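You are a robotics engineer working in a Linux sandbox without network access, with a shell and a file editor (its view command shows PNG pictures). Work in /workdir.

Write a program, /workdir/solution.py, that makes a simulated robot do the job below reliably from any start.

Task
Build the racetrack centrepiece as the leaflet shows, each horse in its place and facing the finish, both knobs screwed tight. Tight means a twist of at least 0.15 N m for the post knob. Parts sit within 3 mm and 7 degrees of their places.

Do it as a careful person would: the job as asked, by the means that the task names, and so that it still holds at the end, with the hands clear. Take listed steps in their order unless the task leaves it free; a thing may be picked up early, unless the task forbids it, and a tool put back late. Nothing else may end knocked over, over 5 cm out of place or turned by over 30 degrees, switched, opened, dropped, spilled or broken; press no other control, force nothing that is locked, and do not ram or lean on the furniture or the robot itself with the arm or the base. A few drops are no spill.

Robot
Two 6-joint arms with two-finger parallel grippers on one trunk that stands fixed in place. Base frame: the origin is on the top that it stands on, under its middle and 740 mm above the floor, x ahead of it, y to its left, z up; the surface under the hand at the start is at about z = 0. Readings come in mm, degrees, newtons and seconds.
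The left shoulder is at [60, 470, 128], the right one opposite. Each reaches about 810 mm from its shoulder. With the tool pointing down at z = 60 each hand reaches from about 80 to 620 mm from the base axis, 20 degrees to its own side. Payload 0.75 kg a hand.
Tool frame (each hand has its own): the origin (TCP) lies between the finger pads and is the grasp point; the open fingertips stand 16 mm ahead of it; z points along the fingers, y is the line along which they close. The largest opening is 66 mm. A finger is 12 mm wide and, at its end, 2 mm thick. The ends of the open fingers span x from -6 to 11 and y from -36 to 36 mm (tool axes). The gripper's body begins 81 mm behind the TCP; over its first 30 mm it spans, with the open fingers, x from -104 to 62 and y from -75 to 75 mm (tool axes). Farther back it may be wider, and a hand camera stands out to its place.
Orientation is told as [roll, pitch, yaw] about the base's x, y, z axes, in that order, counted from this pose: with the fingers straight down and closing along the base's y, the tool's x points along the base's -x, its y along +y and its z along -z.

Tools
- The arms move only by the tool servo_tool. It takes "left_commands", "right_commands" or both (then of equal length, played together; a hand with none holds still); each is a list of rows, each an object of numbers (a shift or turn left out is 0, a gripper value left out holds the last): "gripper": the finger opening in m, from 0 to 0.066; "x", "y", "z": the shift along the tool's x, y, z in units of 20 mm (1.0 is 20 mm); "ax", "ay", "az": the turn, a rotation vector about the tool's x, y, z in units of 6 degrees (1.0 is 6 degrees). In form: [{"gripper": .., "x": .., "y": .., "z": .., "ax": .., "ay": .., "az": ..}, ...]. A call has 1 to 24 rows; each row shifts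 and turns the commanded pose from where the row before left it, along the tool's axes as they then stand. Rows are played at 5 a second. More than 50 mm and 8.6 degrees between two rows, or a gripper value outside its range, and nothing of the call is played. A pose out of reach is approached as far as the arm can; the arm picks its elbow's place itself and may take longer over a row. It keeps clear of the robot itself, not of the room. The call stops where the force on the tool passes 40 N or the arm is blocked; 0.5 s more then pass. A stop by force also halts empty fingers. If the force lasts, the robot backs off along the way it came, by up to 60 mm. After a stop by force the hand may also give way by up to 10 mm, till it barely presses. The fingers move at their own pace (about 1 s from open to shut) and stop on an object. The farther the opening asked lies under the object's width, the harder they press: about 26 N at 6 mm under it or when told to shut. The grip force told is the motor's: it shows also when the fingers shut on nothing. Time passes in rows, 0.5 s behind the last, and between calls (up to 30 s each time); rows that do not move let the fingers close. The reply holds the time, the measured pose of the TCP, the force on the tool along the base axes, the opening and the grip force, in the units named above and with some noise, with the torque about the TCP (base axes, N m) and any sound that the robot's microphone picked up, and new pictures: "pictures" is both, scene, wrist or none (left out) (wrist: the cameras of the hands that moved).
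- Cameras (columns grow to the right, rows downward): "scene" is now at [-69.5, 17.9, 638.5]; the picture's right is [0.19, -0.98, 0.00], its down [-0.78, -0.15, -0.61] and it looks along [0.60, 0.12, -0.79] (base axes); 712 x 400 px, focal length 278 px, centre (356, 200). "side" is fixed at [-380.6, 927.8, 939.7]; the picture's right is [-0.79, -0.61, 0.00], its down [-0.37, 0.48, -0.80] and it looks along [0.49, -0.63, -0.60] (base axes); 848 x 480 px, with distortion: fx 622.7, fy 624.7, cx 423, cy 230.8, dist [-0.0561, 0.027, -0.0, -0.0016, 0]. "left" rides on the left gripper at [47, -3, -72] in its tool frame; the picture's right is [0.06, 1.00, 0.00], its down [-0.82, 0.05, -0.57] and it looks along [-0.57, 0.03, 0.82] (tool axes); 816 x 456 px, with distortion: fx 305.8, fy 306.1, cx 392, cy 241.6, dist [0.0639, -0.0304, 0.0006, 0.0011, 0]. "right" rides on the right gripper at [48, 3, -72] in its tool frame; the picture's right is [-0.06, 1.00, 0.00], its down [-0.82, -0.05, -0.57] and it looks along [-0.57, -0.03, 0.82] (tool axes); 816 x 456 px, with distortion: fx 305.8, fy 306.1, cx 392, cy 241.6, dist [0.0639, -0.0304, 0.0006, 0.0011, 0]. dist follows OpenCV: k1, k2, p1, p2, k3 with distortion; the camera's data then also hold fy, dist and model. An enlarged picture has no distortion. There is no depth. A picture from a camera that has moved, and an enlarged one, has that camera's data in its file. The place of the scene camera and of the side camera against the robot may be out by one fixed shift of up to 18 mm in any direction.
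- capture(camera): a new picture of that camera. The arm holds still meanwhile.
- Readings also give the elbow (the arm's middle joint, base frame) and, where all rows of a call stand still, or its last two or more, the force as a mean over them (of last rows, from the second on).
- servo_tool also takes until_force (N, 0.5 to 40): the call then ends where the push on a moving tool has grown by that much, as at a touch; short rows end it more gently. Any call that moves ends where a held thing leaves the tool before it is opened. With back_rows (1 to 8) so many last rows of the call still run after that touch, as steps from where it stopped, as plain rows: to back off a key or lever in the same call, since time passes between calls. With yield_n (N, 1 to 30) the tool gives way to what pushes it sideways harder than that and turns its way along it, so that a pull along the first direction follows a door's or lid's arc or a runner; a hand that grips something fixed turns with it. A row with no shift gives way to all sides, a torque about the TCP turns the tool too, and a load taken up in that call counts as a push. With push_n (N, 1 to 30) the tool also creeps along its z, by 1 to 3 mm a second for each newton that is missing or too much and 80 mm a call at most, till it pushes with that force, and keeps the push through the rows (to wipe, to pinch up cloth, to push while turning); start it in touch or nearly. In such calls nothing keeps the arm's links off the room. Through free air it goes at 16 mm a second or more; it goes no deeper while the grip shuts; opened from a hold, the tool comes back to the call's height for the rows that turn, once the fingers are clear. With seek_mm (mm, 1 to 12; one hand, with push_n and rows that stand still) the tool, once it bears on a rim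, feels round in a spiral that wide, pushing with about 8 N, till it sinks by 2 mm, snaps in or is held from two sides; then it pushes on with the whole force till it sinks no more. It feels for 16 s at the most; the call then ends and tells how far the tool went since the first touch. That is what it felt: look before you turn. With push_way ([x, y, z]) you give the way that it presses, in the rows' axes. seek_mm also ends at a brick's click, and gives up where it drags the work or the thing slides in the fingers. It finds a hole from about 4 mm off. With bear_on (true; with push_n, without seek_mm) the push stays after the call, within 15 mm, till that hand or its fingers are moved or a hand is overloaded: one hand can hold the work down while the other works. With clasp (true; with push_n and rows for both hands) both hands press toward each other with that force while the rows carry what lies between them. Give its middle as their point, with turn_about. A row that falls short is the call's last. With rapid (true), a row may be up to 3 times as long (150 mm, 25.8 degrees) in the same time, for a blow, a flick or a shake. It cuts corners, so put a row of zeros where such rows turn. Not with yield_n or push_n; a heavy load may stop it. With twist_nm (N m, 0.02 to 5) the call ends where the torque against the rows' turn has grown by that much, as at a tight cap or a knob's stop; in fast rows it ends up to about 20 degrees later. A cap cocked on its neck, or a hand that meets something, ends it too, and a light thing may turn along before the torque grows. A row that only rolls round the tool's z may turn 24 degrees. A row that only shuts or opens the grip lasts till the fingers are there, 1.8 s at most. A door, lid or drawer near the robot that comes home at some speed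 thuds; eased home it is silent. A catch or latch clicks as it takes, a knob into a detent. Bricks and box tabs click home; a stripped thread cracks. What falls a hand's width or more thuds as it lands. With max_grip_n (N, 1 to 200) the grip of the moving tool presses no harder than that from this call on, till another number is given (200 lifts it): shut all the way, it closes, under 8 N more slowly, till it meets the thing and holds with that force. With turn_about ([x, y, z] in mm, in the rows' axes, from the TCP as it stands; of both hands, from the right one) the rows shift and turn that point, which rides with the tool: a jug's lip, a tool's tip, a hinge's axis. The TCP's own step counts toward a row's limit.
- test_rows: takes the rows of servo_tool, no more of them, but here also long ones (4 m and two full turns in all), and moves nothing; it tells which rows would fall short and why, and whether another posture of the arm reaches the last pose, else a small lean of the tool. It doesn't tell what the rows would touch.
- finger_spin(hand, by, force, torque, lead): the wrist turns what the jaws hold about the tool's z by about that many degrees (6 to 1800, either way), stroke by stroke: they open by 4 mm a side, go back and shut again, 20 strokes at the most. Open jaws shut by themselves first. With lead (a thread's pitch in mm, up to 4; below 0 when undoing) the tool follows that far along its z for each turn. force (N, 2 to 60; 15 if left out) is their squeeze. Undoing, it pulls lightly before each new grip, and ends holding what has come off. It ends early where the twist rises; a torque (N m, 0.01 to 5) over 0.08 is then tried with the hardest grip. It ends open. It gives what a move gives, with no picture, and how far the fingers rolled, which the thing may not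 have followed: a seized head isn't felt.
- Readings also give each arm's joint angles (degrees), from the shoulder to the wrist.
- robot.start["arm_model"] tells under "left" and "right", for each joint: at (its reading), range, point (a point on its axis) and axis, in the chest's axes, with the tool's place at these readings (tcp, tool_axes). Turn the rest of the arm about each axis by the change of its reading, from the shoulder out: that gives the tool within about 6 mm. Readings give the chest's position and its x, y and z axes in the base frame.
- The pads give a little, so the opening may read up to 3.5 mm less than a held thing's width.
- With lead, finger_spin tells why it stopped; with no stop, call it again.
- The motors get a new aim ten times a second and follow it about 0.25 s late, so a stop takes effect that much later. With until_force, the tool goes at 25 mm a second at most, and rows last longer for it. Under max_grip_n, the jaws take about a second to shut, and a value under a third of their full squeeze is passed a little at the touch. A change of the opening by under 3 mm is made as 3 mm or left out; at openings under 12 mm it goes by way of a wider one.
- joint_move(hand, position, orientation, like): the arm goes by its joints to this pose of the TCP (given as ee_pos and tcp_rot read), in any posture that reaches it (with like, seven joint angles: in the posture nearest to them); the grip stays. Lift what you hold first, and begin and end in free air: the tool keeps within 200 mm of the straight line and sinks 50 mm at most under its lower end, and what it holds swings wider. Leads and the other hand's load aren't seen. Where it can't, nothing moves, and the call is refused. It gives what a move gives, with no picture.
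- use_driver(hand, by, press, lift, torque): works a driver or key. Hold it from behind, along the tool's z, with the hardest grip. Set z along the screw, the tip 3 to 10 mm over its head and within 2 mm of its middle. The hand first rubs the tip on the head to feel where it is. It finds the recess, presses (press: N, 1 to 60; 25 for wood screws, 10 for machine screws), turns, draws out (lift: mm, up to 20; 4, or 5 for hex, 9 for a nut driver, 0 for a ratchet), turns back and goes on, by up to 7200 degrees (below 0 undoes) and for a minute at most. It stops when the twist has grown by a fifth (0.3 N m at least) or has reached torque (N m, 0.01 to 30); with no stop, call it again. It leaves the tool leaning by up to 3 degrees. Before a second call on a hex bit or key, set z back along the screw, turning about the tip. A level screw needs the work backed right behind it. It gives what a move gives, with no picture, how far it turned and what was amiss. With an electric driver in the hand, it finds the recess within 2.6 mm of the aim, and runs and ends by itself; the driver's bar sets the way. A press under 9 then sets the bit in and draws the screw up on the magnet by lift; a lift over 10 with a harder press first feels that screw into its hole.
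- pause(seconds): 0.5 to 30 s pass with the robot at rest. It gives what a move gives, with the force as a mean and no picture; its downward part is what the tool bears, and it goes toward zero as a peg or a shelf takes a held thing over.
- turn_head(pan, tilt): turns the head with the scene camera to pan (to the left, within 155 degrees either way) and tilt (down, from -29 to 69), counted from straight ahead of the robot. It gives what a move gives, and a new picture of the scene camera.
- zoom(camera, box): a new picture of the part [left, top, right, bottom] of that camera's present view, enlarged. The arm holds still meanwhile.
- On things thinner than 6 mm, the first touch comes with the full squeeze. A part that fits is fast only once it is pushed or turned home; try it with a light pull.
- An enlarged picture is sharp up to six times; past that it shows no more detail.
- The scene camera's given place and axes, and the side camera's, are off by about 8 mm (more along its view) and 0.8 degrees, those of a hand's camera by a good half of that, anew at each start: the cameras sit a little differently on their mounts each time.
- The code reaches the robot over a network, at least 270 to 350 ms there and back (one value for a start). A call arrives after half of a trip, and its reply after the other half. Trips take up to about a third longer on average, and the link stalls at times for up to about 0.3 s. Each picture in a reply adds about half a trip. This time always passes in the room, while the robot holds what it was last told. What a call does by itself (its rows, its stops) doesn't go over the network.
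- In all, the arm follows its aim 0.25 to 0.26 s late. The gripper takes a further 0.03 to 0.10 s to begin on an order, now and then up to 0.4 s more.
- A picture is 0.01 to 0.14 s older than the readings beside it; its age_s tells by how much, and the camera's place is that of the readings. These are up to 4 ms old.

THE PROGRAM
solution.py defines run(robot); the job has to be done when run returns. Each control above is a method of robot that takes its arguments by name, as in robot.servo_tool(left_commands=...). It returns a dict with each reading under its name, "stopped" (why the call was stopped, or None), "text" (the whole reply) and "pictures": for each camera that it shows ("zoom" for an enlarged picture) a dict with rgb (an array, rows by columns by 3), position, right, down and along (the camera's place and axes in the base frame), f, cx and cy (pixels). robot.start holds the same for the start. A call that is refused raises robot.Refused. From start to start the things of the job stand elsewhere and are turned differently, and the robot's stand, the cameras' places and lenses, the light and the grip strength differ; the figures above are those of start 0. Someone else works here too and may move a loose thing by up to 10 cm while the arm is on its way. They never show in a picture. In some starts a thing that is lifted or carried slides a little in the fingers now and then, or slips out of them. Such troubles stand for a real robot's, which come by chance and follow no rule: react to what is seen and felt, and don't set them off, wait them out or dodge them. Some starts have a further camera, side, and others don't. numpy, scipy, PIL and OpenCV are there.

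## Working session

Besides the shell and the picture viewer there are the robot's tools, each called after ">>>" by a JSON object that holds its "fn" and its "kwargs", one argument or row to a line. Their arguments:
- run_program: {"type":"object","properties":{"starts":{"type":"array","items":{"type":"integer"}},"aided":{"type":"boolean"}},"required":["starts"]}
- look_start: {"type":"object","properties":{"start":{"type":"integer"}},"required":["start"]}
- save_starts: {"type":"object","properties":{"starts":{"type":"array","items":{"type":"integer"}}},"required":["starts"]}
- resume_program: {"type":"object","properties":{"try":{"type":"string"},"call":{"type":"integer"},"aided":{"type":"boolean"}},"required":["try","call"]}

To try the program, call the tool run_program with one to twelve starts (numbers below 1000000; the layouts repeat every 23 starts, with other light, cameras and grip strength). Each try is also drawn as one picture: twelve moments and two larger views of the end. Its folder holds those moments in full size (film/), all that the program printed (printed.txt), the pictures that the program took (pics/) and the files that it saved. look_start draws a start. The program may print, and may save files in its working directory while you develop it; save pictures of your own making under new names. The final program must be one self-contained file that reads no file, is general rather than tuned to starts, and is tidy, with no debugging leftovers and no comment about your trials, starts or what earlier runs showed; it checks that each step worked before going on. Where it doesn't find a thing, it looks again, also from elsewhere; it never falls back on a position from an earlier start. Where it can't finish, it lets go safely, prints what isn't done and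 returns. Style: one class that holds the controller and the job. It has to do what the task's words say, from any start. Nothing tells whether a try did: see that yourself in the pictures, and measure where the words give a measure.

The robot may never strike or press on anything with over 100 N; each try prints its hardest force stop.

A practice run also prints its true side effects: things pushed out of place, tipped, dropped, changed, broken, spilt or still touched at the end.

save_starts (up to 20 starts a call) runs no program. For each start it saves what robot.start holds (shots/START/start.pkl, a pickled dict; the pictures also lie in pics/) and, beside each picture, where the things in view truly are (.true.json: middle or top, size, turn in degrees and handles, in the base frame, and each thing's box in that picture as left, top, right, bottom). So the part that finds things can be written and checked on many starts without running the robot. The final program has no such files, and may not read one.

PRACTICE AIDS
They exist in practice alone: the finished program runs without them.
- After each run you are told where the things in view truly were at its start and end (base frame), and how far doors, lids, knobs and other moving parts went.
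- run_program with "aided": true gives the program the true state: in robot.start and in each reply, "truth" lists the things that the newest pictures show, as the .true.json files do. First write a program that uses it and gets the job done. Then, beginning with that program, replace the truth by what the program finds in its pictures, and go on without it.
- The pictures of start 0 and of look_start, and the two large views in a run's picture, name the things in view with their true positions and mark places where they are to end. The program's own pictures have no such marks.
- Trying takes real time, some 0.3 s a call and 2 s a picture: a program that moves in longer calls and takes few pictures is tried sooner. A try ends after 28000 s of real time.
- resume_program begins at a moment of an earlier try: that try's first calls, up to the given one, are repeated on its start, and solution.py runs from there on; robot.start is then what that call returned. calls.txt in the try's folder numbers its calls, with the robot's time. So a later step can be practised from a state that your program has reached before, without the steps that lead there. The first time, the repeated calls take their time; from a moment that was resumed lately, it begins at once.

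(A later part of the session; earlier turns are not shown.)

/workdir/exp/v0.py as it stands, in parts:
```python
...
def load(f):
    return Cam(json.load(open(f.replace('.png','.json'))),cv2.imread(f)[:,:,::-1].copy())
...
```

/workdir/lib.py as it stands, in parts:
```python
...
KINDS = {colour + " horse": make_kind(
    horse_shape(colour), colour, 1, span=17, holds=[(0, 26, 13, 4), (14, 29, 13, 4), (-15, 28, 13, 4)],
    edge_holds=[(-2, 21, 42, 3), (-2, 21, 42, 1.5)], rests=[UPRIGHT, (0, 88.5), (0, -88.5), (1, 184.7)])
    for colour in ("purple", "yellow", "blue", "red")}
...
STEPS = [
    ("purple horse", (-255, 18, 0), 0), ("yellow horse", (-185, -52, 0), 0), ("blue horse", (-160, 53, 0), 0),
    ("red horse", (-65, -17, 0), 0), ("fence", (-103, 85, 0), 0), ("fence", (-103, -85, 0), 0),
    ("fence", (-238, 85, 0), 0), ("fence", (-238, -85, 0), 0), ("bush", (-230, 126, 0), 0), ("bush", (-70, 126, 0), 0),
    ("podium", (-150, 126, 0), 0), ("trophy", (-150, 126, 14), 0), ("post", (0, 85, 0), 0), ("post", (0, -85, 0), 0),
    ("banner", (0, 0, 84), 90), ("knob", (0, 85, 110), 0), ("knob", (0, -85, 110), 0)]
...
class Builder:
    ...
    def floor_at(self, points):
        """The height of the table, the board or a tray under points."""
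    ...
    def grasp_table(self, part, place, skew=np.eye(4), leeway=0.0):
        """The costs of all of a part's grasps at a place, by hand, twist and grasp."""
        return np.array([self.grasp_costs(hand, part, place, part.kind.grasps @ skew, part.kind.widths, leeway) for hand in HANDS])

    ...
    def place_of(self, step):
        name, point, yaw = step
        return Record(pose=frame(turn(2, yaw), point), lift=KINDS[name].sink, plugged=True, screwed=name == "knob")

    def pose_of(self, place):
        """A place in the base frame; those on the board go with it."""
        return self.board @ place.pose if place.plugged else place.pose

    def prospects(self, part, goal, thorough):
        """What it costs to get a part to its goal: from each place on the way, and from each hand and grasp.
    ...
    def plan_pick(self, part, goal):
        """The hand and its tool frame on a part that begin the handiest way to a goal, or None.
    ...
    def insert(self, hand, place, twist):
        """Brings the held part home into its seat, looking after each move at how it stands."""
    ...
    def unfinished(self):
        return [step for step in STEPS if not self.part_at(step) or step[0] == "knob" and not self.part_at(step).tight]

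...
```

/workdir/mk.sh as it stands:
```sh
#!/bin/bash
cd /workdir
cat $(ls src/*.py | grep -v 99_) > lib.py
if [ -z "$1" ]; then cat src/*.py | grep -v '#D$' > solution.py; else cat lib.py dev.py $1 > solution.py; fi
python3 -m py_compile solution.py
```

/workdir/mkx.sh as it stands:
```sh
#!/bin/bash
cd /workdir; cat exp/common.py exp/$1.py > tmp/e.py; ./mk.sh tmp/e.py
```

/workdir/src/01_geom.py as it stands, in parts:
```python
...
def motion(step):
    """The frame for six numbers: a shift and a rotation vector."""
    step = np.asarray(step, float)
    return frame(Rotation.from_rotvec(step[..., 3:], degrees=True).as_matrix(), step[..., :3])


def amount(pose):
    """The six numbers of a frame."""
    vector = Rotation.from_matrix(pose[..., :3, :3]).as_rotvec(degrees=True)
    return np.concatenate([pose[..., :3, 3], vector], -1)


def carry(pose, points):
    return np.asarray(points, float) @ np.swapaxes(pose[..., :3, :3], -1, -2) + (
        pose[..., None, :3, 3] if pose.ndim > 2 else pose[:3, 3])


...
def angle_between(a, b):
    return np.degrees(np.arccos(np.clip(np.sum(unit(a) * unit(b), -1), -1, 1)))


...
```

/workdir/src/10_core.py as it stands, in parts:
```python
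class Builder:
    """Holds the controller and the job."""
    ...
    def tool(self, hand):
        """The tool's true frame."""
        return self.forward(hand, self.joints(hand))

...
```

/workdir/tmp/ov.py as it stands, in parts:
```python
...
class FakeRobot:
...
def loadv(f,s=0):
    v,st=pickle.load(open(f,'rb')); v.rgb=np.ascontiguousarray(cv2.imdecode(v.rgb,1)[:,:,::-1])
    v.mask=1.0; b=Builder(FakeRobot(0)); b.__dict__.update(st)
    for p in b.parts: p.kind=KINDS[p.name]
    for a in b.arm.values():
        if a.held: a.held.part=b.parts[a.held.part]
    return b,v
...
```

```bash
cd /workdir && cat src/65_screw.py src/70_job.py src/99_run.py dev.py exp/common.py exp/e9.py exp/e16.py
```

```text
    # ------------------------------------------------------------ screwing a knob down

    def free_angles(self, hand, part, axis, grasp, angles, opening=KNOB_OPENING):
        """At which angles, counted clockwise round a part's axis, a hand can stand in a grasp."""
        joints = self.inverse(hand, axis @ frame(turn(2, -angles)) @ grasp)
        free = np.isfinite(self.strain(hand, joints))
        if free.any():
            world = self.world(hand, [part], other_parked=True)
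            free[free] = np.all(self.clearances(hand, world, joints[free], opening) > LEAST_ROOM, 1)
        return free

    def plan_stroke(self, part, knob):
        """The hand, grasp and angles that give a knob a long turn with little lean, or None."""
        angles, strokes = np.arange(0, 720, 6.0), []
        for hand, lean in product(HANDS, (0, 5, -5, 10, -10, 16, -16, 23, -23)):
            grasp = frame(turn(1, lean) @ TOOL_DOWN, (0, 0, 16)) @ shift(z=4 - FINGERTIPS)
            free = np.all([self.free_angles(hand, part, shift(z=rise) @ knob, grasp @ shift(z=-back), angles)
                           for rise, back in ((-THREAD, 0), (2, 0), (0, 28))], 0)
            for first, after in np.flatnonzero(np.diff(np.r_[False, free, False])).reshape(-1, 2):
                start, end = angles[first], angles[after - 1]
                strokes.append(Record(hand=hand, grasp=grasp, start=start, end=end, worth=end - start - 4 * abs(lean)))
        return max((stroke for stroke in strokes if stroke.end > stroke.start + 20), key=lambda s: s.worth, default=None)

    def orbit(self, hand, knob, grasp, start, end):
        """Carries the tool round a knob's axis from one angle to another."""
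        if not grasp[:2, 2:].any():
            return self.roll(hand, end - start)
        angles = np.linspace(start, end, int(abs(end - start) / 8) + 2)[1:]
        return self.follow(hand, self.inverse(hand, knob @ frame(turn(2, -angles)) @ grasp), rest=1)

    def catch_thread(self, hand):
        """Gives a knob that has been set on its stud a first turn under a light push."""
        held = self.arm[hand].held
        knob = shift(*(self.tool(hand) @ held.in_hand)[:3, 3])
        grasp, angles = inv(knob) @ self.tool(hand), np.arange(6, 250, 6.0)
        free = np.minimum.accumulate(self.free_angles(hand, held.part, knob, grasp @ shift(z=-28), angles))
        if free.any():
            self.orbit(hand, shift(z=-1.2) @ knob, grasp, 0, angles[free][-1])
        print("  catch", 6 * free.sum(), (inv(knob) @ self.tool(hand) @ held.in_hand)[:3, 3], self.reading[hand + "_force"])  #D

    def wind(self, stroke, knob, twists):
        """Turns a gripped knob until it is tight or the stroke ends, and notes the twists felt; gives the last angle."""
        hand, angle = stroke.hand, stroke.start
        while angle < stroke.end and not self.is_tight(twists):
            step = min(20 if twists[-1] < SEATING else 3, stroke.end - angle)
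            self.orbit(hand, knob, stroke.grasp, angle, angle + step)
            twists.append(-self.tool(hand)[:3, 2] @ self.reading[hand + "_torque"])
            angle += step
        print("  wind %.0f" % (angle - stroke.start), np.array(twists[-8:]), (inv(knob) @ self.tool(hand))[:3, 3], self.opening(hand))  #D
        return angle

    @staticmethod
    def is_tight(twists):
        return min(twists[-2:]) > WELL_TIGHT or min(twists[-5:]) > TIGHT

    def tighten(self, part, place):
        """Screws a knob down its stud, stroke by stroke, until the wrist feels it tight."""
        seat = self.pose_of(place)[2, 3]
        stroke = self.plan_stroke(part, shift(*part.pose[:3, 3]))
        if stroke is None:
            raise Trouble("no hand can turn the knob")
        hand, grasp = stroke.hand, frame(turn(2, -stroke.start)) @ stroke.grasp
        print(f"[{self.ncall}] TIGHTEN", hand, angle_between(grasp[:3, 2], (0, 0, -1)).round(), stroke.start, stroke.end, "t", self.reading["t"])  #D
        self.park(OTHER[hand])
        self.travel(hand, self.inverse(hand, shift(*part.pose[:3, 3]) @ grasp @ shift(z=-28)), KNOB_OPENING)
        twists, seen, turned = [0.0], [], 0
        while turned < 1.5 * 360 * THREAD / PITCH and not part.tight:
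            view = self.wrist_view(hand)
            fit = fit_shape(part.kind.shape, part.pose, [(view, self.screens(view, [part]))], (2.5, 2.5, 0.4, 0, 0, 0), passes=4)
            print("  knob %.2f" % fit.score, (fit.pose - part.pose)[:3, 3])  #D
            if fit.score < 0.4:
                self.back_off(hand, 28)
                raise Trouble("the knob is not on its stud", lost=part)
            seen.append(fit.pose[:2, 3])
            knob = shift(*(seen[0] + seen[-1]) / 2, part.pose[2, 3])
            if not turned:
                self.glide(hand, knob @ grasp, speed=8)
            self.nudge(hand, knob @ grasp)
            self.settle_on(hand, knob @ grasp, [(0, 0, 12)], 0.9, 2)
            self.grip(hand, 0)
            angle = self.wind(stroke, knob, twists)
            self.grip(hand, KNOB_OPENING)
            turned += angle - stroke.start
            part.pose[2, 3] = max(part.pose[2, 3] - (angle - stroke.start) / 360 * PITCH, seat)
            part.tight = self.is_tight(twists)
            if not part.tight:
                self.orbit(hand, knob, stroke.grasp, angle, stroke.start)
        print("  turned", turned, part.tight)  #D
        self.back_off(hand, 28, rest=1)
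        self.check_seat(hand, part, place, self.pose_of(place), 2.5)

    # ------------------------------------------------------------ the job

    def holder(self):
        return next((hand for hand in HANDS if self.arm[hand].held), None)

    def part_at(self, step):
        return next((part for part in self.parts if part.step == step), None)

    def unfinished(self):
        return [step for step in STEPS if not self.part_at(step) or step[0] == "knob" and not self.part_at(step).tight]

    @staticmethod
    def forget(part):
        vars(part).update(last=part.last if part.pose is None else part.pose, pose=None, plugged=False, step=None, tight=False)

    def sits(self, part, step, slack=2.0):
        """Whether a part's known pose is a step's place."""
        place = self.place_of(step)
        off = min(amount(inv(self.pose_of(place) @ part.kind.symmetry) @ part.pose), key=norm)
        return (part.name == step[0] and norm(off[:2]) < 2 + slack and -5 < off[2] < slack + THREAD * place.screwed
                and norm(off[3:5]) < 4 + slack and abs(off[5]) < 6 + slack)

    def fetch(self, step):
        """Takes up the handiest loose part for a step; one that was lost is looked for first."""
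        loose = [part for part in self.parts if part.name == step[0] and part.step is None]
        lost = [part for part in loose if part.pose is None]
        if len(lost) == len(loose) or any(part.last is not None for part in lost):
            part = max(lost, key=lambda part: part.last is not None)
            try:
                self.locate(part)
            finally:
                part.last = None
            return
        loose = [part for part in loose if part.pose is not None]
        for part in loose:
            if self.sits(part, step):
                print("  SITS already")  #D
                vars(part).update(step=step, plugged=True, pose=self.pose_of(self.place_of(step)) if step[0] != "knob" else part.pose)
                return
        plans = [self.plan_pick(part, self.place_of(step)) for part in loose]
        if not any(plans):
            raise Trouble(f"no {step[0]} can be taken", lost=loose[0])
        plan = min(filter(None, plans), key=lambda plan: plan.cost - 100 * self.on_board(plan.part))
        print(f"[{self.ncall}] PICK {step[0]} {plan.hand} slant {angle_between(plan.tool[:3, 2], (0, 0, -1)):.0f} width {plan.width} skew {amount(plan.skew)[3]:.0f} cost {plan.cost:.1f} at", plan.part.pose[:3, 3], "t", self.reading["t"])  #D
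        self.park(OTHER[plan.hand])
        self.pick(plan)

    def on_board(self, part):
        return depth_in(BOARD, carry(inv(self.board) @ part.pose, part.kind.shape.corners)).min() < 10

    def advance(self, step):
        """Makes the next move towards a step."""
        goal, hand = self.place_of(step), self.holder()
        if hand is None:
            if self.part_at(step):
                self.tighten(self.part_at(step), goal)
                self.tamp(next(part for part in self.parts if part.name == "banner"))
            else:
                self.fetch(step)
            return
        part = self.arm[hand].held.part
        self.park(OTHER[hand])
        move = self.plan_carry(hand, goal) if part.name == step[0] and not self.part_at(step) else None
        if move is None:
            self.lay_down(hand)
            return
        print(f"[{self.ncall}] MOVE {hand} cost {move.cost:.1f}", "handover" if move.place is None else "goal" if move.place is goal else move.place.pose[:3, 3], "t", self.reading["t"])  #D
        if move.place is None:
            self.hand_over(hand, move)
        else:
            self.put(hand, move.place, move.twist)
            part.step = step if move.place is goal else None

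    def inspect(self):
        """Looks from three sides whether all that was built still stands; what does not is forgotten."""
        for hand in HANDS:
            self.park(hand)
        self.follow_board()
        built = [part for part in self.parts if part.step]
        if built:
            corners = np.concatenate([carry(part.pose, part.kind.shape.corners) for part in built])
            views = [self.zoom(camera, corners) for camera in ("scene", *HANDS)]
            for part in built:
                fits = [fit_shape(part.kind.shape, part.pose, [(view, self.screens(view, [part]))], (2, 2, 2, 0, 0, 0))
                        for view in views]
                print("  stands", part.name, *["%.2f/%.2f" % (fit.score, fit.share) for fit in fits])  #D
                if sum(fit.score * fit.share for fit in fits) <= 0.45 * sum(fit.share for fit in fits):
                    self.forget(part)

    def build(self):
        """Works through the leaflet's steps, always on the first that is not done, and looks the work over after any mishap."""
        doubtful, mishaps = False, 0
        for _ in range(MOST_MOVES):
            try:
                if doubtful or not self.unfinished():
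                    doubtful = False
                    self.inspect()
                if not self.unfinished() or mishaps > MOST_MISHAPS:
                    return
                self.advance(self.unfinished()[0])
                self.progress()  #D
            except Trouble as trouble:
                print(f"[{self.ncall}] TROUBLE", trouble)  #D
                doubtful, mishaps = True, mishaps + 1
                if trouble.lost:
                    self.forget(trouble.lost)

    def prepare(self):
        for hand in HANDS:
            self.wake(hand)
        self.find_board()
        for hand in HANDS:
            self.calibrate(hand)
        self.survey()

    def withdraw(self):
        """Leaves both hands empty and clear of the work."""
        for hand in 2 * sorted(HANDS, key=lambda hand: self.arm[hand].held is None):
            try:
                if self.arm[hand].held:
                    self.lay_down(hand)
                self.park(hand)
            except Trouble as trouble:
                print("While clearing the hands:", trouble)

    def work(self):
        try:
            self.prepare()
        except Trouble as trouble:
            print("Could not begin:", trouble)
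        else:
            self.build()
            self.withdraw()
        for name, place, _ in self.unfinished():
            print(f"Not done: the {name} at {place[:2]} on the board")


def run(robot):
    Builder(robot).work()

import pickle, time, os, sys, traceback
np.set_printoptions(precision=2, suppress=True, linewidth=200)
class Dev(Builder):
    def __init__(self, robot):
        self.log = []; self.t0 = time.time(); self.ncall = 0
        super().__init__(robot)
    def call(self, control, **kw):
        t = time.time()
        self.ncall += 1
        r = super().call(control, **kw)
        d = {k: v for k, v in r.items() if k != 'pictures'}
        d['pictures'] = {k: {a: b for a, b in v.items() if a != 'rgb'} for k, v in r.get('pictures', {}).items()}
        d['real'] = time.time() - t
        self.log.append((control, kw, d))
        for l in r['text'].split('\n'):
            if 'out of reach' in l or 'leant' in l or 'sound' in l.lower(): print('NOTE', self.ncall, l[:200])
        if r.get('stopped'): print('STOP', self.ncall, control, r['stopped'])
        return r
    def wrist_view(self, hand, reply=None):
        v = super().wrist_view(hand, reply); self.keep(hand, v); return v
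    def zoom(self, cam, *a, **k):
        v = super().zoom(cam, *a, **k); self.keep('z' + cam, v); return v
    def keep(self, name, v):
        if self.bench is None: return
        os.makedirs('v', exist_ok=True)
        st = {k: x for k, x in self.state().items() if k not in ('overview', 'sightings', 'first_view')}
        st['reading'] = {k: x for k, x in self.reading.items() if k != 'pictures'}
        st['parts'] = [Record(**{**vars(p), 'kind': None}) for p in self.parts]
        st['arm'] = {h: Record(**{**vars(a), 'picture': None, 'held': a.held and Record(**{**vars(a.held), 'part': [p is a.held.part for p in self.parts].index(True)})}) for h, a in self.arm.items()}
        pickle.dump((Record(**{**vars(v), 'rgb': cv2.imencode('.jpg', v.rgb[:, :, ::-1], [1, 97])[1]}), st), open(f'v/{self.ncall:04d}_{name}.pkl', 'wb'))
    def put(self, hand, place, twist):
        part = self.arm[hand].held.part
        try: return super().put(hand, place, twist)
        finally:
            T = [t for t in self.reading.get('truth') or [] if kname(t) == part.name]
            if T:
                t = min(T, key=lambda t: norm(np.array(t['centre']) - self.pose_of(place)[:3, 3]))
                print('  truth', t['centre'], t['yaw'], t['tilt'], 'want', carry(self.pose_of(place), part.kind.shape.middle).round(1))
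    def panorama(self):
        v = super().panorama(); self.keep('pano', v); return v
    def progress(self):
        n = len(STEPS) - len(self.unfinished())
        if n > getattr(self, 'done', 0) and not self.holder(): self.done = n; self.checkpoint(f's{n}')
    def state(self):
        return {k: v for k, v in self.__dict__.items() if k not in ('robot', 'log', 'reading', 't0')}
    def checkpoint(self, name):
        pickle.dump({**self.state(), 'reading': {k: x for k, x in self.reading.items() if k != 'pictures'}}, open(f'state_{name}.pkl', 'wb')); print('CHECKPOINT', name, 'call', self.ncall, 't', self.reading['t'])
    def restore(self, path):
        self.__dict__.update(pickle.load(open(path, 'rb')))
        for p in self.parts: p.kind = KINDS[p.name]
    def save(self):
        pickle.dump(self.log, open('log.pkl', 'wb')); print('real %.0f' % (time.time() - self.t0), 'cpu %.0f' % time.process_time())
def run(robot):
    global OUT
    OUT = sys.stdout; sys.stdout = open('log.txt', 'w', buffering=1)
    if 'RESUME' in globals():
        b = Dev.__new__(Dev); b.robot = robot; b.log = []; b.t0 = time.time(); b.restore(RESUME); b.reading.update(robot.start)
    else: b = Dev(robot)
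    try: main(b)
    except Exception: traceback.print_exc(file=sys.stdout); print('CRASH', traceback.format_exc()[-300:], file=OUT)
    b.save(); sys.stdout = OUT
NAMES={'track fence':'fence','finish post':'post','finish banner':'banner','rose bush':'bush','podium':'podium','gold trophy':'trophy','post knob':'knob'}
def kname(t): return NAMES.get(t['name'],t['name'].replace('race',''))
def tpose(t):
    k=KINDS[kname(t)]
    return frame(turn(2,t['yaw'])@turn(1,t['tilt']),t['centre'])@shift(*-k.shape.middle)
def setup(b):
    for h in HANDS: b.wake(h)
    b.find_board()
    for h in HANDS: b.calibrate(h)
    r=b.solve_calibration(); print(len(b.sightings), 'board',amount(b.board)); print(r.x[4:].reshape(2,-1)); print('rms',np.std(r.fun[len(r.x):]))
    b.bench=b.board.copy(); b.leaflet=b.board@shift(-160,175,-18)
    b.checkpoint('cal')
def dump(b,name,view,**kw):
    pickle.dump(dict(view=view,**kw),open(f'v_{name}.pkl','wb'))
def wzoom(b,h,v,pts):
    px=project(v,pts); size=np.array(v.rgb.shape[1::-1]); half=np.clip((np.ptp(px,axis=0)/size).max(),1/6,1)*size/2
    mid=np.clip((px.min(0)+px.max(0))/2,half,size-half)
    r=b.call('zoom',camera=h,box=[int(e) for e in np.r_[mid-half,mid+half]]); p=r['pictures']['zoom']
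    return make_view(p,v.pose)
def truth(b,name,near=None):
    L=[t for t in b.reading['truth'] if name in t['name']]
    return None if not L else L[0] if near is None else min(L,key=lambda t:norm(np.array(t['centre'][:2])-near[:2]))
def tstr(t): return None if t is None else (t['centre'],t['yaw'],t['tilt'])
START=int(os.getcwd().split('start')[-1])
def main(b):
    if 'RESUME' not in globals():
        b.prepare()
        print('board',amount(b.board),len(b.sightings))
        b.checkpoint('survey'); print([p.name for p in b.parts if p.pose is None])
    b.build(); b.withdraw()
    print('left',[s[0] for s in b.unfinished()],'t',b.reading['t'],file=OUT)
START=int(os.getcwd().split('start')[-1])
RNG=np.random.default_rng(START)
DROPS={k for k in range(15) if (k+START)%2==0}
LAST=15
SKIP=set(); COUNT={}
Dev.unfinished=lambda s:[x for x in Builder.unfinished(s) if STEPS.index(x)<LAST and STEPS.index(x) not in SKIP]
MOST_MISHAPS=60
def travel(s,hand,goal,opening=None):
    held=s.arm[hand].held
    k=STEPS.index(s.unfinished()[0]) if s.unfinished() else None
    if held and k in DROPS:
        DROPS.discard(k)
        way=s.route(hand,goal,s.world(hand,[held.part]),s.opening(hand),carry(held.in_hand,held.part.kind.shape.corners))
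        path=s.pace(hand,[s.joints(hand),*way],20,6)
        C=carry(s.forward(hand,path)@held.in_hand,held.part.kind.shape.corners)
        h=C[...,2].min(1)-s.floor_at(C.mean(1))
        ok=np.flatnonzero((h>18)&(h<75))
        i=RNG.choice(ok) if len(ok) else int(h.argmin())
        s.follow(hand,path[:i+1])
        print(f'[{s.ncall}] DROP',held.part.name,C[i].mean(0).round(),'height %.0f'%h[i])
        s.grip(hand,held.width+14); s.call('pause',seconds=0.5); s.grip(hand,0); s.restart_command(hand,s.joints(hand))
        r=s.call('capture',camera='scene')
        print('  DROPPED',[(t['centre'],t['yaw'],t['tilt']) for t in r.get('truth') or [] if kname(t)==held.part.name and norm(np.array(t['centre'])[:2]-C[i].mean(0)[:2])<110])
        s.check_hold(hand)
    return Builder.travel(s,hand,goal,opening)
Dev.travel=travel
def advance(s,step):
    k=STEPS.index(step)
    try: Builder.advance(s,step); COUNT[k]=COUNT.get(k,0)+0.35
    except Trouble as t:
        COUNT[k]=COUNT.get(k,0)+(9 if 'not found' in str(t) else 1); raise
    finally:
        if COUNT.get(k,0)>6.5: SKIP.add(k); print('SKIP',step)
Dev.advance=advance
def main(b):
    if 'RESUME' not in globals():
        b.prepare(); b.checkpoint('survey'); print([p.name for p in b.parts if p.pose is None])
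    b.build(); b.withdraw()
    print('left',[s[0] for s in Builder.unfinished(b)],'t',b.reading['t'],file=OUT)
```

```bash
cd /workdir && cat tmp/r7.sh tmp/r12.sh tmp/r61.sh tmp/r63.sh; cat tmp/ov.py; cat tmp/ed.py; cat tmp/dl.sh; df -h . | tail -1
```

```text
export OMP_NUM_THREADS=1 OPENBLAS_NUM_THREADS=1
(python3 tmp/t7.py 23 24 25 26 27 28 > tmp/o1.txt 2>&1 &  python3 tmp/t7.py 29 30 31 32 33 > tmp/o2.txt 2>&1; wait); cat tmp/o1.txt tmp/o2.txt | sed 's/:0\./:/g'
export OMP_NUM_THREADS=1 OPENBLAS_NUM_THREADS=1
(python3 tmp/t12.py 23 24 25 26 27 28 > tmp/o1.txt 2>&1 &  python3 tmp/t12.py 29 30 31 32 33 > tmp/o2.txt 2>&1; wait); cat tmp/o1.txt tmp/o2.txt
export OMP_NUM_THREADS=1 OPENBLAS_NUM_THREADS=1; rm -f tmp/ex_*.png
(python3 tmp/t61.py "$1" 0 > tmp/o1.txt 2>&1 &  python3 tmp/t61.py "$1" 1 > tmp/o2.txt 2>&1; wait); cat tmp/o1.txt tmp/o2.txt | sort | tr "\n" "|"
python3 -c "
import sys,glob; sys.path.insert(0,'tmp')
from ov import *
mont([cv2.imread(f) for f in sorted(glob.glob('tmp/ex_*.png'))],'tmp/a.png',4)"
export OMP_NUM_THREADS=1 OPENBLAS_NUM_THREADS=1
(python3 tmp/t63.py 0 > tmp/o1.txt 2>&1 &  python3 tmp/t63.py 1 > tmp/o2.txt 2>&1; wait); cat tmp/o1.txt tmp/o2.txt | tr '|' '\n' | sed 's/^ //' | sort | tr '\n' '|'
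import sys; sys.path.insert(0,'tmp'); sys.path.insert(0,'.')
from sv import *
def draw(view,items,screens=(),box=None,scale=1,gain=1,pad=14,count=320,size=None):
    """items: (shape,pose[,colour]); crop round the first item unless box given"""
    if box is None:
        px=project(view,carry(items[0][1],items[0][0].corners)); lo=px.min(0)-pad; hi=px.max(0)+pad
        H,W=view.rgb.shape[:2]; box=np.r_[np.clip(lo,0,(W-8,H-8)),np.clip(hi,8,(W,H))].astype(int)
    if size: scale=min(size[0]/(box[2]-box[0]),size[1]/(box[3]-box[1]))
    im=view.rgb[box[1]:box[3],box[0]:box[2],::-1]
    if gain!=1: im=(255*np.clip(im/255*gain,0,1)**0.8).astype(np.uint8)
    im=cv2.resize(im,None,fx=scale,fy=scale,interpolation=cv2.INTER_CUBIC)
    for it in items:
        o=outline(it[0],it[1],view,screens if len(it)<4 else (),count)
        for p in (project(view,o.points)-box[:2]+.5)*scale-.5: cv2.circle(im,(int(round(p[0])),int(round(p[1]))),0 if scale<2.5 else 1,it[2] if len(it)>2 else (255,255,0),-1)
    return im
NAMES={'track fence':'fence','finish post':'post','finish banner':'banner','rose bush':'bush','podium':'podium','gold trophy':'trophy','post knob':'knob'}
def kname(t): return NAMES.get(t['name'],t['name'].replace('race',''))
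def tpose(t):
    k=KINDS[kname(t)]
    return frame(turn(2,t['yaw'])@turn(1,t['tilt']),t['centre'])@shift(*-k.shape.middle)
class FakeRobot:
    def __init__(s,n): s.start=pickle.load(open(f'shots/{n}/start.pkl','rb'))
def offline(s):
    b=Builder(FakeRobot(s%23)); st=pickle.load(open(f'runs/007_start{s}/state_cal.pkl','rb')); b.__dict__.update(st)
    log=pickle.load(open(f'runs/007_start{s}/log.pkl','rb'))
    for c,kw,r in log: b.reading.update(r)
    b.parts=Builder(FakeRobot(0)).parts; b.trays=[]; b.bench=b.board.copy(); b.leaflet=b.board@shift(-160,175,-18)
    d=pickle.load(open(f'runs/007_start{s}/v_survey.pkl','rb')); over=d['view']
    H,W=over.rgb.shape[:2]; xs=np.round(np.linspace(0,W,4)).astype(int); ys=np.round(np.linspace(0,H,4)).astype(int)
    for k,t in enumerate(d['tiles']):
        j,i=divmod(k,3); g=over.rgb[ys[j]:ys[j+1],xs[i]:xs[i+1]].mean((0,1))/t.rgb.mean((0,1)); t.rgb=(t.rgb*g).clip(0,255).astype(np.uint8)
    v=stitch(over,d['tiles']); v.mask=1.0
    return b,v
def loadv(f,s=0):
    v,st=pickle.load(open(f,'rb')); v.rgb=np.ascontiguousarray(cv2.imdecode(v.rgb,1)[:,:,::-1])
    v.mask=1.0; b=Builder(FakeRobot(0)); b.__dict__.update(st)
    for p in b.parts: p.kind=KINDS[p.name]
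    for a in b.arm.values():
        if a.held: a.held.part=b.parts[a.held.part]
    return b,v
def moves(run):
    """(call no, hand, control, kw, aim, motors, reading) for each move"""
    b=Builder(FakeRobot(0)); out=[]
    for n,(c,kw,r) in enumerate(pickle.load(open(f'{run}/log.pkl','rb')),1):
        b.reading.update(r)
        for h in HANDS:
            if c in('servo_tool','joint_move') and (h+'_commands' in kw or kw.get('hand')==h): out.append((n,h,c,kw,r['aim'][h],b.read_joints(h),r))
    return out

def sub(p,*pairs):
    s=open(p).read()
    for a,b in pairs:
        assert s.count(a)==1,(p,a,s.count(a))
        s=s.replace(a,b)
    open(p,'w').write(s)
def between(p,a,b,new):
    s=open(p).read(); i=s.index(a); j=s.index(b,i) if b else len(s)
    open(p,'w').write(s[:i]+new+s[j:])
# brief event log
grep -E "DROP|TROUBLE|LOCATE|examined|LAY|SITS|NOTE|STOP|REFUSED|SKIP|PICK|MOVE" $1/log.txt | python3 -c "
import sys,re
out=[]
for l in sys.stdin:
    l=re.sub(r'\s+',' ',l.strip()); l=re.sub(r' t [\d.]+$','',l); l=re.sub(r'(\d\d|[1-9])\.\d*',r'\1',l).replace('[ ','[').replace(' ]',']').replace('0.','.')
    l=l.replace('slant ','s').replace('width ','w').replace('skew 0 ','').replace('cost ','c').replace('examined','ex').replace('TROUBLE the','!').replace('left','L').replace('right','R')
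    if l.startswith('ex') and float(l.split()[1])<0.42: l='ex '+l.split()[1]
    if 'slipped out' in l or 'LOCATE' in l: continue
    if 'PICK' in l: l=l.split(' at ')[0]
    out.append(('\n' if 'PICK' in l or 'DROP ' in l else ' | ')+l[:130])
print(''.join(out))"
/dev/vda        252G   14G   69G  17% /
```

```bash
cd /workdir && (time bash tmp/r7.sh) 2>&1 | tail -40
```

```text
23 24s purp:76 yell:75 blue:81 red :80 fenc:72 fenc:70 fenc:69 fenc:69 bush:82 bush:74 podi:88 trop:83 post:81 post:80 bann:89 knob:79[147,150] knob:75 | false 0.56 fenc(-6,640) 0.47 fenc(-44,101) 0.45 fenc(555,-57)
24 23s purp:78 yell:74 blue:77 red :80 fenc:77 fenc:77 fenc:72 fenc:71 bush:72 bush:68[16,118] podi:90 trop:83 post:81 post:73 bann:84 knob:74[327,26] knob:49[6,21] | false 0.55 fenc(-29,330) 0.46 fenc(-20,636) 0.38 post(-9,602)
25 24s purp:78 yell:73 blue:80 red :77 fenc:73 fenc:70 fenc:70[14,0] fenc:68 bush:79 bush:73 podi:93 trop:80[16,87] post:79 post:68 bann:93 knob:84 knob:66[381,27] | false 0.44 post(510,-122) 0.40 fenc(534,-79) 0.38 trop(449,318)
26 27s purp:81 yell:71 blue:80 red :81 fenc:74 fenc:73 fenc:73 fenc:68 bush:73 bush:72 podi:91 trop:83 post:79 post:74 bann:89 knob:89 knob:67[165,71] | false 0.63 fenc(613,-26) 0.50 fenc(-12,703) 0.46 fenc(573,228)
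27 23s purp:84 yell:82 blue:82 red :88 fenc:70 fenc:69 fenc:68 fenc:66 bush:79 bush:75 podi:94 trop:87 post:82 post:75 bann:77 knob:87 knob:79[324,62] | false 0.53 fenc(-82,326) 0.50 fenc(474,-89) 0.45 red (474,-267)
28 25s purp:77 yell:76 blue:78 red :83 fenc:72 fenc:69 fenc:68 fenc:65 bush:78 bush:74 podi:NONE trop:79 post:75 post:63 bann:90 knob:83 knob:82[194,99] | false 0.49 fenc(-33,-328) 0.43 fenc(736,-206) 0.41 fenc(513,-56)
29 21s purp:79 yell:78 blue:81 red :84 fenc:96 fenc:76[14,0] fenc:69 fenc:63 bush:78 bush:76 podi:73[14,180] trop:80 post:81 post:75 bann:88 knob:80[76,160] knob:73 | false 0.44 post(154,291) 0.40 fenc(464,-133) 0.34 fenc(274,-244)
30 24s purp:77 yell:77 blue:78 red :82 fenc:67 fenc:67 fenc:65 fenc:64 bush:77 bush:67 podi:92 trop:55 post:76 post:76 bann:87 knob:78 knob:67[214,162] | false 0.45 fenc(665,-244) 0.43 fenc(474,-322) 0.39 podi(5,625)
31 21s purp:88 yell:81 blue:85 red :87 fenc:74[14,0] fenc:72 fenc:68 fenc:68 bush:77 bush:76 podi:93 trop:83 post:84 post:83 bann:92 knob:74 knob:71[279,36] | false 0.54 podi(-103,645) 0.43 fenc(400,-39) 0.36 fenc(-168,562)
32 23s purp:83 yell:81 blue:80 red :84 fenc:70 fenc:67 fenc:65[9,0] fenc:60 bush:76 bush:75 podi:80 trop:84 post:74 post:74 bann:76 knob:84 knob:81[184,93] | false 0.50 fenc(-70,328) 0.42 red (480,-304) 0.39 fenc(290,-181)
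33 22s purp:82 yell:85 blue:89 red :87 fenc:70 fenc:67 fenc:66[25,0] fenc:66 bush:75 bush:51[37,82] podi:96 trop:89 post:82 post:79 bann:89 knob:78 knob:76[420,7] | false 0.46 fenc(-68,-326) 0.42 fenc(725,-250) 0.41 fenc(512,-142)

real	2m28.680s
user	4m5.338s
sys	0m14.431s
```

```bash
cd /workdir && (time bash tmp/r12.sh) 2>&1 | tail -40; cat tmp/t12.py
```

```text
Traceback (most recent call last):
  File "/workdir/tmp/t12.py", line 11, in <module>
    pl=b.plan(p,goal)
       ^^^^^^
AttributeError: 'Builder' object has no attribute 'plan'
Traceback (most recent call last):
  File "/workdir/tmp/t12.py", line 11, in <module>
    pl=b.plan(p,goal)
       ^^^^^^
AttributeError: 'Builder' object has no attribute 'plan'

real	0m2.047s
user	0m3.167s
sys	0m0.794s
import sys,time; sys.path.insert(0,'tmp')
from ov import *
for s in map(int,sys.argv[1:]):
    b,v=offline(s); b.parts,b.trays,b.leaflet=pickle.load(open(f'tmp/b{s}.pkl','rb')); out=[]; t0=time.time()
    for p in b.parts: p.kind=KINDS[p.name]
    for step in STEPS:
        goal=b.place_of(step); C=[p for p in b.parts if p.name==step[0] and p.step is None and p.pose is not None]
        if not C: continue
        p=C[0]; txt=step[0][:4]+':'
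        for k in range(4):
            pl=b.plan(p,goal)
            if pl is None: txt+='NONE'; break
            txt+='%s%d'%(pl.hand[0].upper(),angle_between(pl.tool[:3,2],(0,0,-1)))+('(%.1f)'%pl.cost if k==0 else '')
            p.pose=pl.place.pose; p.plugged=pl.place.plugged
            if pl.place is goal: break
            txt+='>' if p.pose[2,2]>.9 else '_'
        p.pose=goal.pose; p.step=step; out.append(txt)
    print(s,'%.0fs'%(time.time()-t0),' '.join(out))
```

```bash
cd /workdir && cat > tmp/t12.py <<'EOF'
import sys,time; sys.path.insert(0,'tmp')
from ov import *
for r in sys.argv[1:]:
    b=Builder(FakeRobot(0)); b.__dict__.update(pickle.load(open(f'runs/{r}/state_survey.pkl','rb'))); b.failed=[]
    b.permitted=lambda *a: True
    out=[]; t0=time.time()
    for p in b.parts: p.kind=KINDS[p.name]
    for step in STEPS:
        goal=b.place_of(step); C=[p for p in b.parts if p.name==step[0] and p.step is None and p.pose is not None]
        if not C: out.append(step[0][:4]+':?'); continue
        P=[x for x in (b.plan_pick(p,goal) for p in C) if x]
        txt=step[0][:4]+':'
        if not P: txt+='NONE'; p=C[0]
        else:
            pl=min(P,key=lambda x:x.cost); p=pl.part
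            txt+='%s%d(%.0f)'%(pl.hand[0].upper(),angle_between(pl.tool[:3,2],(0,0,-1)),pl.cost)
        p.pose=b.pose_of(goal); p.step=step; p.plugged=True; out.append(txt)
    print(r,'%.0fs'%(time.time()-t0),' '.join(out),flush=True)
EOF
cat > tmp/r12.sh <<'EOF'
export OMP_NUM_THREADS=1 OPENBLAS_NUM_THREADS=1
(python3 tmp/t12.py 026_start23 026_start47 027_start48 026_start49 027_start50 026_start51 > tmp/o1.txt 2>&1 &  python3 tmp/t12.py 026_start52 027_start53 027_start54 027_start55 026_start56 027_start57 > tmp/o2.txt 2>&1; wait); cat tmp/o1.txt tmp/o2.txt
EOF
./mkx.sh e9; (time bash tmp/r12.sh) 2>&1 | tail -40
```

```text
026_start23 4s purp:R45(5) yell:R29(2) blue:R29(2) red :R3(0) fenc:L14(2) fenc:L3(0) fenc:L3(0) fenc:L14(1) bush:R0(4) bush:R14(2) podi:R0(4) trop:L29(2) post:L45(4) post:L14(0) bann:R0(0) knob:L26(16) knob:L26(11)
026_start47 5s purp:R7(4) yell:R29(2) blue:R29(3) red :R7(0) fenc:L14(1) fenc:L0(0) fenc:L0(0) fenc:L14(1) bush:R0(4) bush:R29(3) podi:R0(4) trop:L7(0) post:L29(2) post:L7(0) bann:R7(3) knob:L26(18) knob:L26(11)
027_start48 4s purp:R29(2) yell:R3(0) blue:R7(0) red :R3(0) fenc:L29(4) fenc:L4(0) fenc:L0(0) fenc:L14(1) bush:L45(4) bush:R7(0) podi:R14(2) trop:L14(1) post:L45(4) post:L29(2) bann:R0(0) knob:L26(11) knob:L48(12)
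026_start49 4s purp:L14(1) yell:L29(2) blue:L14(0) red :L14(1) fenc:L7(1) fenc:L0(0) fenc:L0(0) fenc:L14(1) bush:L7(0) bush:L29(1) podi:L29(4) trop:L0(0) post:L7(0) post:L0(0) bann:R19(13) knob:L27(18) knob:L30(14)
027_start50 2s purp:R29(2) yell:R7(0) blue:R14(1) red :R0(0) fenc:L14(3) fenc:L0(0) fenc:L0(0) fenc:L14(1) bush:R0(5) bush:R7(0) podi:R29(4) trop:L14(0) post:L45(4) post:L29(2) bann:R0(0) knob:L26(11) knob:L11(11)
026_start51 2s purp:R29(3) yell:R7(0) blue:R14(1) red :R0(0) fenc:L29(5) fenc:L4(0) fenc:L0(0) fenc:L14(1) bush:L14(1) bush:R7(0) podi:? trop:L14(1) post:L45(5) post:L29(2) bann:R0(0) knob:L26(11) knob:L26(11)
026_start52 3s purp:R14(1) yell:R0(0) blue:R3(0) red :R0(0) fenc:L29(5) fenc:L3(0) fenc:L0(0) fenc:L14(1) bush:R29(3) bush:R0(0) podi:R14(1) trop:L14(1) post:L29(6) post:L29(2) bann:R0(0) knob:L12(11) knob:L2(13)
027_start53 3s purp:R29(2) yell:R7(0) blue:R14(1) red :R0(0) fenc:L29(4) fenc:L0(0) fenc:L0(0) fenc:L14(1) bush:L14(1) bush:R7(0) podi:R14(3) trop:L14(1) post:L45(5) post:L29(2) bann:R0(0) knob:L11(11) knob:L26(11)
027_start54 2s purp:R29(3) yell:R14(0) blue:R14(1) red :R0(0) fenc:L7(1) fenc:L0(0) fenc:L0(0) fenc:L14(1) bush:R0(4) bush:R7(0) podi:R14(4) trop:L3(0) post:L14(1) post:L7(0) bann:R0(0) knob:L26(11) knob:L12(12)
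027_start55 2s purp:R29(2) yell:R7(0) blue:R14(1) red :R0(0) fenc:L14(3) fenc:L0(0) fenc:L0(0) fenc:L14(1) bush:R0(5) bush:R7(0) podi:R14(3) trop:L14(0) post:L45(4) post:L14(1) bann:R29(4) knob:L26(10) knob:L12(11)
026_start56 2s purp:R29(3) yell:R7(0) blue:R14(1) red :R0(0) fenc:L14(2) fenc:L0(0) fenc:L0(0) fenc:L14(1) bush:R3(5) bush:R7(1) podi:R29(5) trop:L14(0) post:L45(4) post:L14(1) bann:R7(0) knob:L26(11) knob:L11(11)
027_start57 3s purp:L29(2) yell:R45(5) blue:L14(1) red :R30(2) fenc:L7(1) fenc:L0(0) fenc:L3(0) fenc:L14(1) bush:R3(4) bush:R22(6) podi:R14(4) trop:? post:L14(1) post:L0(0) bann:R29(5) knob:L11(20) knob:L26(11)

real	0m23.453s
user	0m39.010s
sys	0m0.838s
```

```bash
cd /workdir && grep -n -B6 "no fence can be taken" runs/027_start54/log.txt | cut -c1-200 | head -30; grep -n -B6 "no fence can be taken" runs/027_start55/log.txt | cut -c1-200| head -16; ls runs/027_start54/v | grep -E '^0(58|59|60|61)' | tr '\n' ' '; ls runs/027_start55/v | grep -E '^0(39|40|41)' | tr '\n' ' '
```

```text
420-  put 0.78 [(105, 0.93), (101, 0.7), (75, 0.76)] [ 0.32 -0.83 -0.67 -1.68 -0.23  0.16]
421-  truth [325.0, 166.0, 32.0] -87.0 0 want [326.5 165.3  31.5]
422-CHECKPOINT s9 call 588 t 974.8
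423-[589] PICK fence left slant 0 width 24 skew 0 cost 14.5 at [196.06 313.82  24.28] t 974.8
424-  look fence 0.81 0.54 [ 1.43 -1.22  0.8  -0.   -0.12 -0.  ]
425-  search 0.85 [ 1. -2.  1.  0. -0. -0.] []
426:[592] TROUBLE no fence can be taken
--
437-  tray [8.99 0.45 1.21 0.   0.   0.07]
438-[609] LOCATE fence t 985.5
439-  [612] lead [220.23 318.62  22.  ] 0.81 0.88 [220.65 319.94  21.77]
440-  [615] lead [220.65 319.94  21.77] 0.79 0.87 [221.02 320.    20.79]
441-  [618] lead [220.65 319.94  21.77] 0.75 0.75 [219.67 317.42  21.97]
442-  examined 0.75 [0.78 0.76 0.71 0.84 0.  ] [197.35 315.69  21.61  71.34  65.97  65.97]
443:[618] TROUBLE no fence can be taken
--
454-  tray [-0.57  0.66  1.24  0.    0.   -0.  ]
455-[635] LOCATE fence t 1020.2
456-  [638] lead [220.59 319.73  21.62] 0.82 0.89 [220.56 320.01  21.66]
457-  [641] lead [220.56 320.01  21.66] 0.82 0.86 [221.17 320.62  20.4 ]
458-  [644] lead [220.56 320.01  21.66] 0.76 0.76 [219.58 317.42  22.09]
459-  examined 0.75 [0.79 0.77 0.69 0.83 0.  ] [197.31 316.06  21.58  71.39  65.89  65.89]
460:[644] TROUBLE no fence can be taken
--
471-  tray [-9.    0.37  0.69  0.    0.   -0.06]
472-[661] LOCATE fence t 1055.5
473-  [664] lead [220.57 320.06  21.59] 0.84 0.88 [220.72 320.05  21.64]
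474-  [667] lead [220.72 320.05  21.64] 0.71 0.87 [220.96 320.75  20.22]
475-  [670] lead [220.72 320.05  21.64] 0.77 0.73 [219.85 317.36  21.61]
476-  examined 0.79 [0.84 0.78 0.76 0.83 0.  ] [197.31 316.2   21.35  71.36  65.94  65.94]
310-  error 0.60 [(197, 0.53), (50, 0.92), (74, 0.6), (65, 0.4)] [-0.19 -0.08  0.45  0.06  0.01  0.04] [0.13 0.25 0.28]
311-  error 0.77 [(113, 0.59), (42, 0.98), (127, 0.81), (125, 0.83)] [-0.27  0.2   0.66  0.05  0.11  0.05] [0.15 0.13 0.73]
312-  error 0.73 [(153, 0.71), (38, 0.94), (172, 0.76), (132, 0.71)] [ 1.    3.31 -0.67 -0.06 -0.01  0.01] [0.07 0.24 0.75]
313-  put 0.72 [(107, 0.87), (107, 0.74), (87, 0.54)] [-0.18  1.27 -0.77  2.36  0.12  0.11]
314-  truth [415.0, 111.0, 32.0] -92.0 0 want [409.5 113.   31.6]
315-CHECKPOINT s9 call 402 t 617.1
316:[402] TROUBLE no fence can be taken
--
327-  tray [-0.11  0.1   0.24  0.    0.    0.01]
328-[419] LOCATE fence t 623.6
329-  [422] lead [265.2  -36.61  24.65] 0.76 0.81 [264.44 -36.53  23.53]
330-  [427] lead [264.44 -36.53  23.53] 0.79 0.83 [265.08 -37.03  24.13]
331-  [432] lead [264.44 -36.53  23.53] 0.56 0.31 [264.53 -36.13  24.37]
332-  examined 0.68 [0.7  0.68 0.62 0.63 0.  ] [241.7  -42.87  23.76  68.75  70.11  70.11]
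333:[432] TROUBLE no fence can be taken
--
0581_left.pkl 0582_zscene.pkl 0583_zright.pkl 0586_left.pkl 0587_zscene.pkl 0588_zright.pkl 0592_left.pkl 0595_zscene.pkl 0596_zscene.pkl 0597_zleft.pkl 0598_zright.pkl 0599_zscene.pkl 0609_pano.pkl 0612_left.pkl 0615_left.pkl 0618_left.pkl 0391_left.pkl 0392_zscene.pkl 0393_zright.pkl 0395_left.pkl 0396_zscene.pkl 0397_zright.pkl 0400_left.pkl 0401_zscene.pkl 0402_zright.pkl 0405_zscene.pkl 0406_zscene.pkl 0407_zleft.pkl 0408_zright.pkl 0409_zscene.pkl 0419_pano.pkl 
```

```bash
cd /workdir && cat > tmp/t70.py <<'EOF'
import sys,time; sys.path.insert(0,'tmp')
from ov import *
for f,pose in (('027_start54/v/0618_left',[197.35,315.69,21.61,71.34,65.97,65.97]),('027_start55/v/0432_'+'left',[241.7,-42.87,23.76,68.75,70.11,70.11])):
    import os
    if not os.path.exists(f'runs/{f}.pkl'): f=f.replace('left','right')
    b,v=loadv(f'runs/{f}.pkl'); b.failed=[]; b.permitted=lambda *a:True
    p=[p for p in b.parts if p.name=='fence' and p.pose is None][0]; p.pose=motion(pose)
    step=[s for s in b.unfinished() if s[0]=='fence'][0]; goal=b.place_of(step)
    t0=time.time(); pl=b.plan_pick(p,goal)
    print(f,step,time.time()-t0, pl and (pl.hand,pl.cost,pl.width,amount(inv(p.pose)@pl.tool),amount(pl.skew)))
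    place=Record(pose=p.pose,lift=0,plugged=False,screwed=False)
    for lw in (0,0.7):
        t=b.grasp_table(p,place,leeway=lw); print(lw,np.isfinite(t).sum((1,2)),t.min())
    pr=b.prospects(p,goal,True); print(np.isfinite(pr.held).sum(1), len(pr.places))
    print('floor',b.floor_at(p.pose[:3,3]),carry(p.pose,p.kind.shape.corners)[:,2].min(),[t[2,3] for t in b.trays])
EOF
python3 tmp/t70.py
```

```text
027_start54/v/0618_left ('fence', (-238, -85, 0), 0) 2.677490711212158 ('left', np.float64(10.58666440512587), np.int64(10), array([-57. ,  13.6,  29. ,  90. ,  -0. ,  -0. ]), array([0., 0., 0., 0., 0., 0.]))
0 [6 0] 1.1779100187424212
0.7 [6 0] 1.1779100187424212
[136 136] 2
floor 23.09875548548662 16.609100310220878 [np.float64(16.946691431828974), np.float64(23.09875548548662)]
027_start55/v/0432_right ('fence', (-238, -85, 0), 0) 0.17001819610595703 ('right', np.float64(10.310662288397104), np.int64(10), array([  57.  ,   13.6 ,   29.  ,    0.  ,  127.28, -127.28]), array([0., 0., 0., 0., 0., 0.]))
0 [0 0] inf
0.7 [5 5] 5.5185800947263735
[136 136] 2
floor 20.11472476116346 18.756343916964624 [np.float64(18.193014078527753), np.float64(20.2983362340117)]
```

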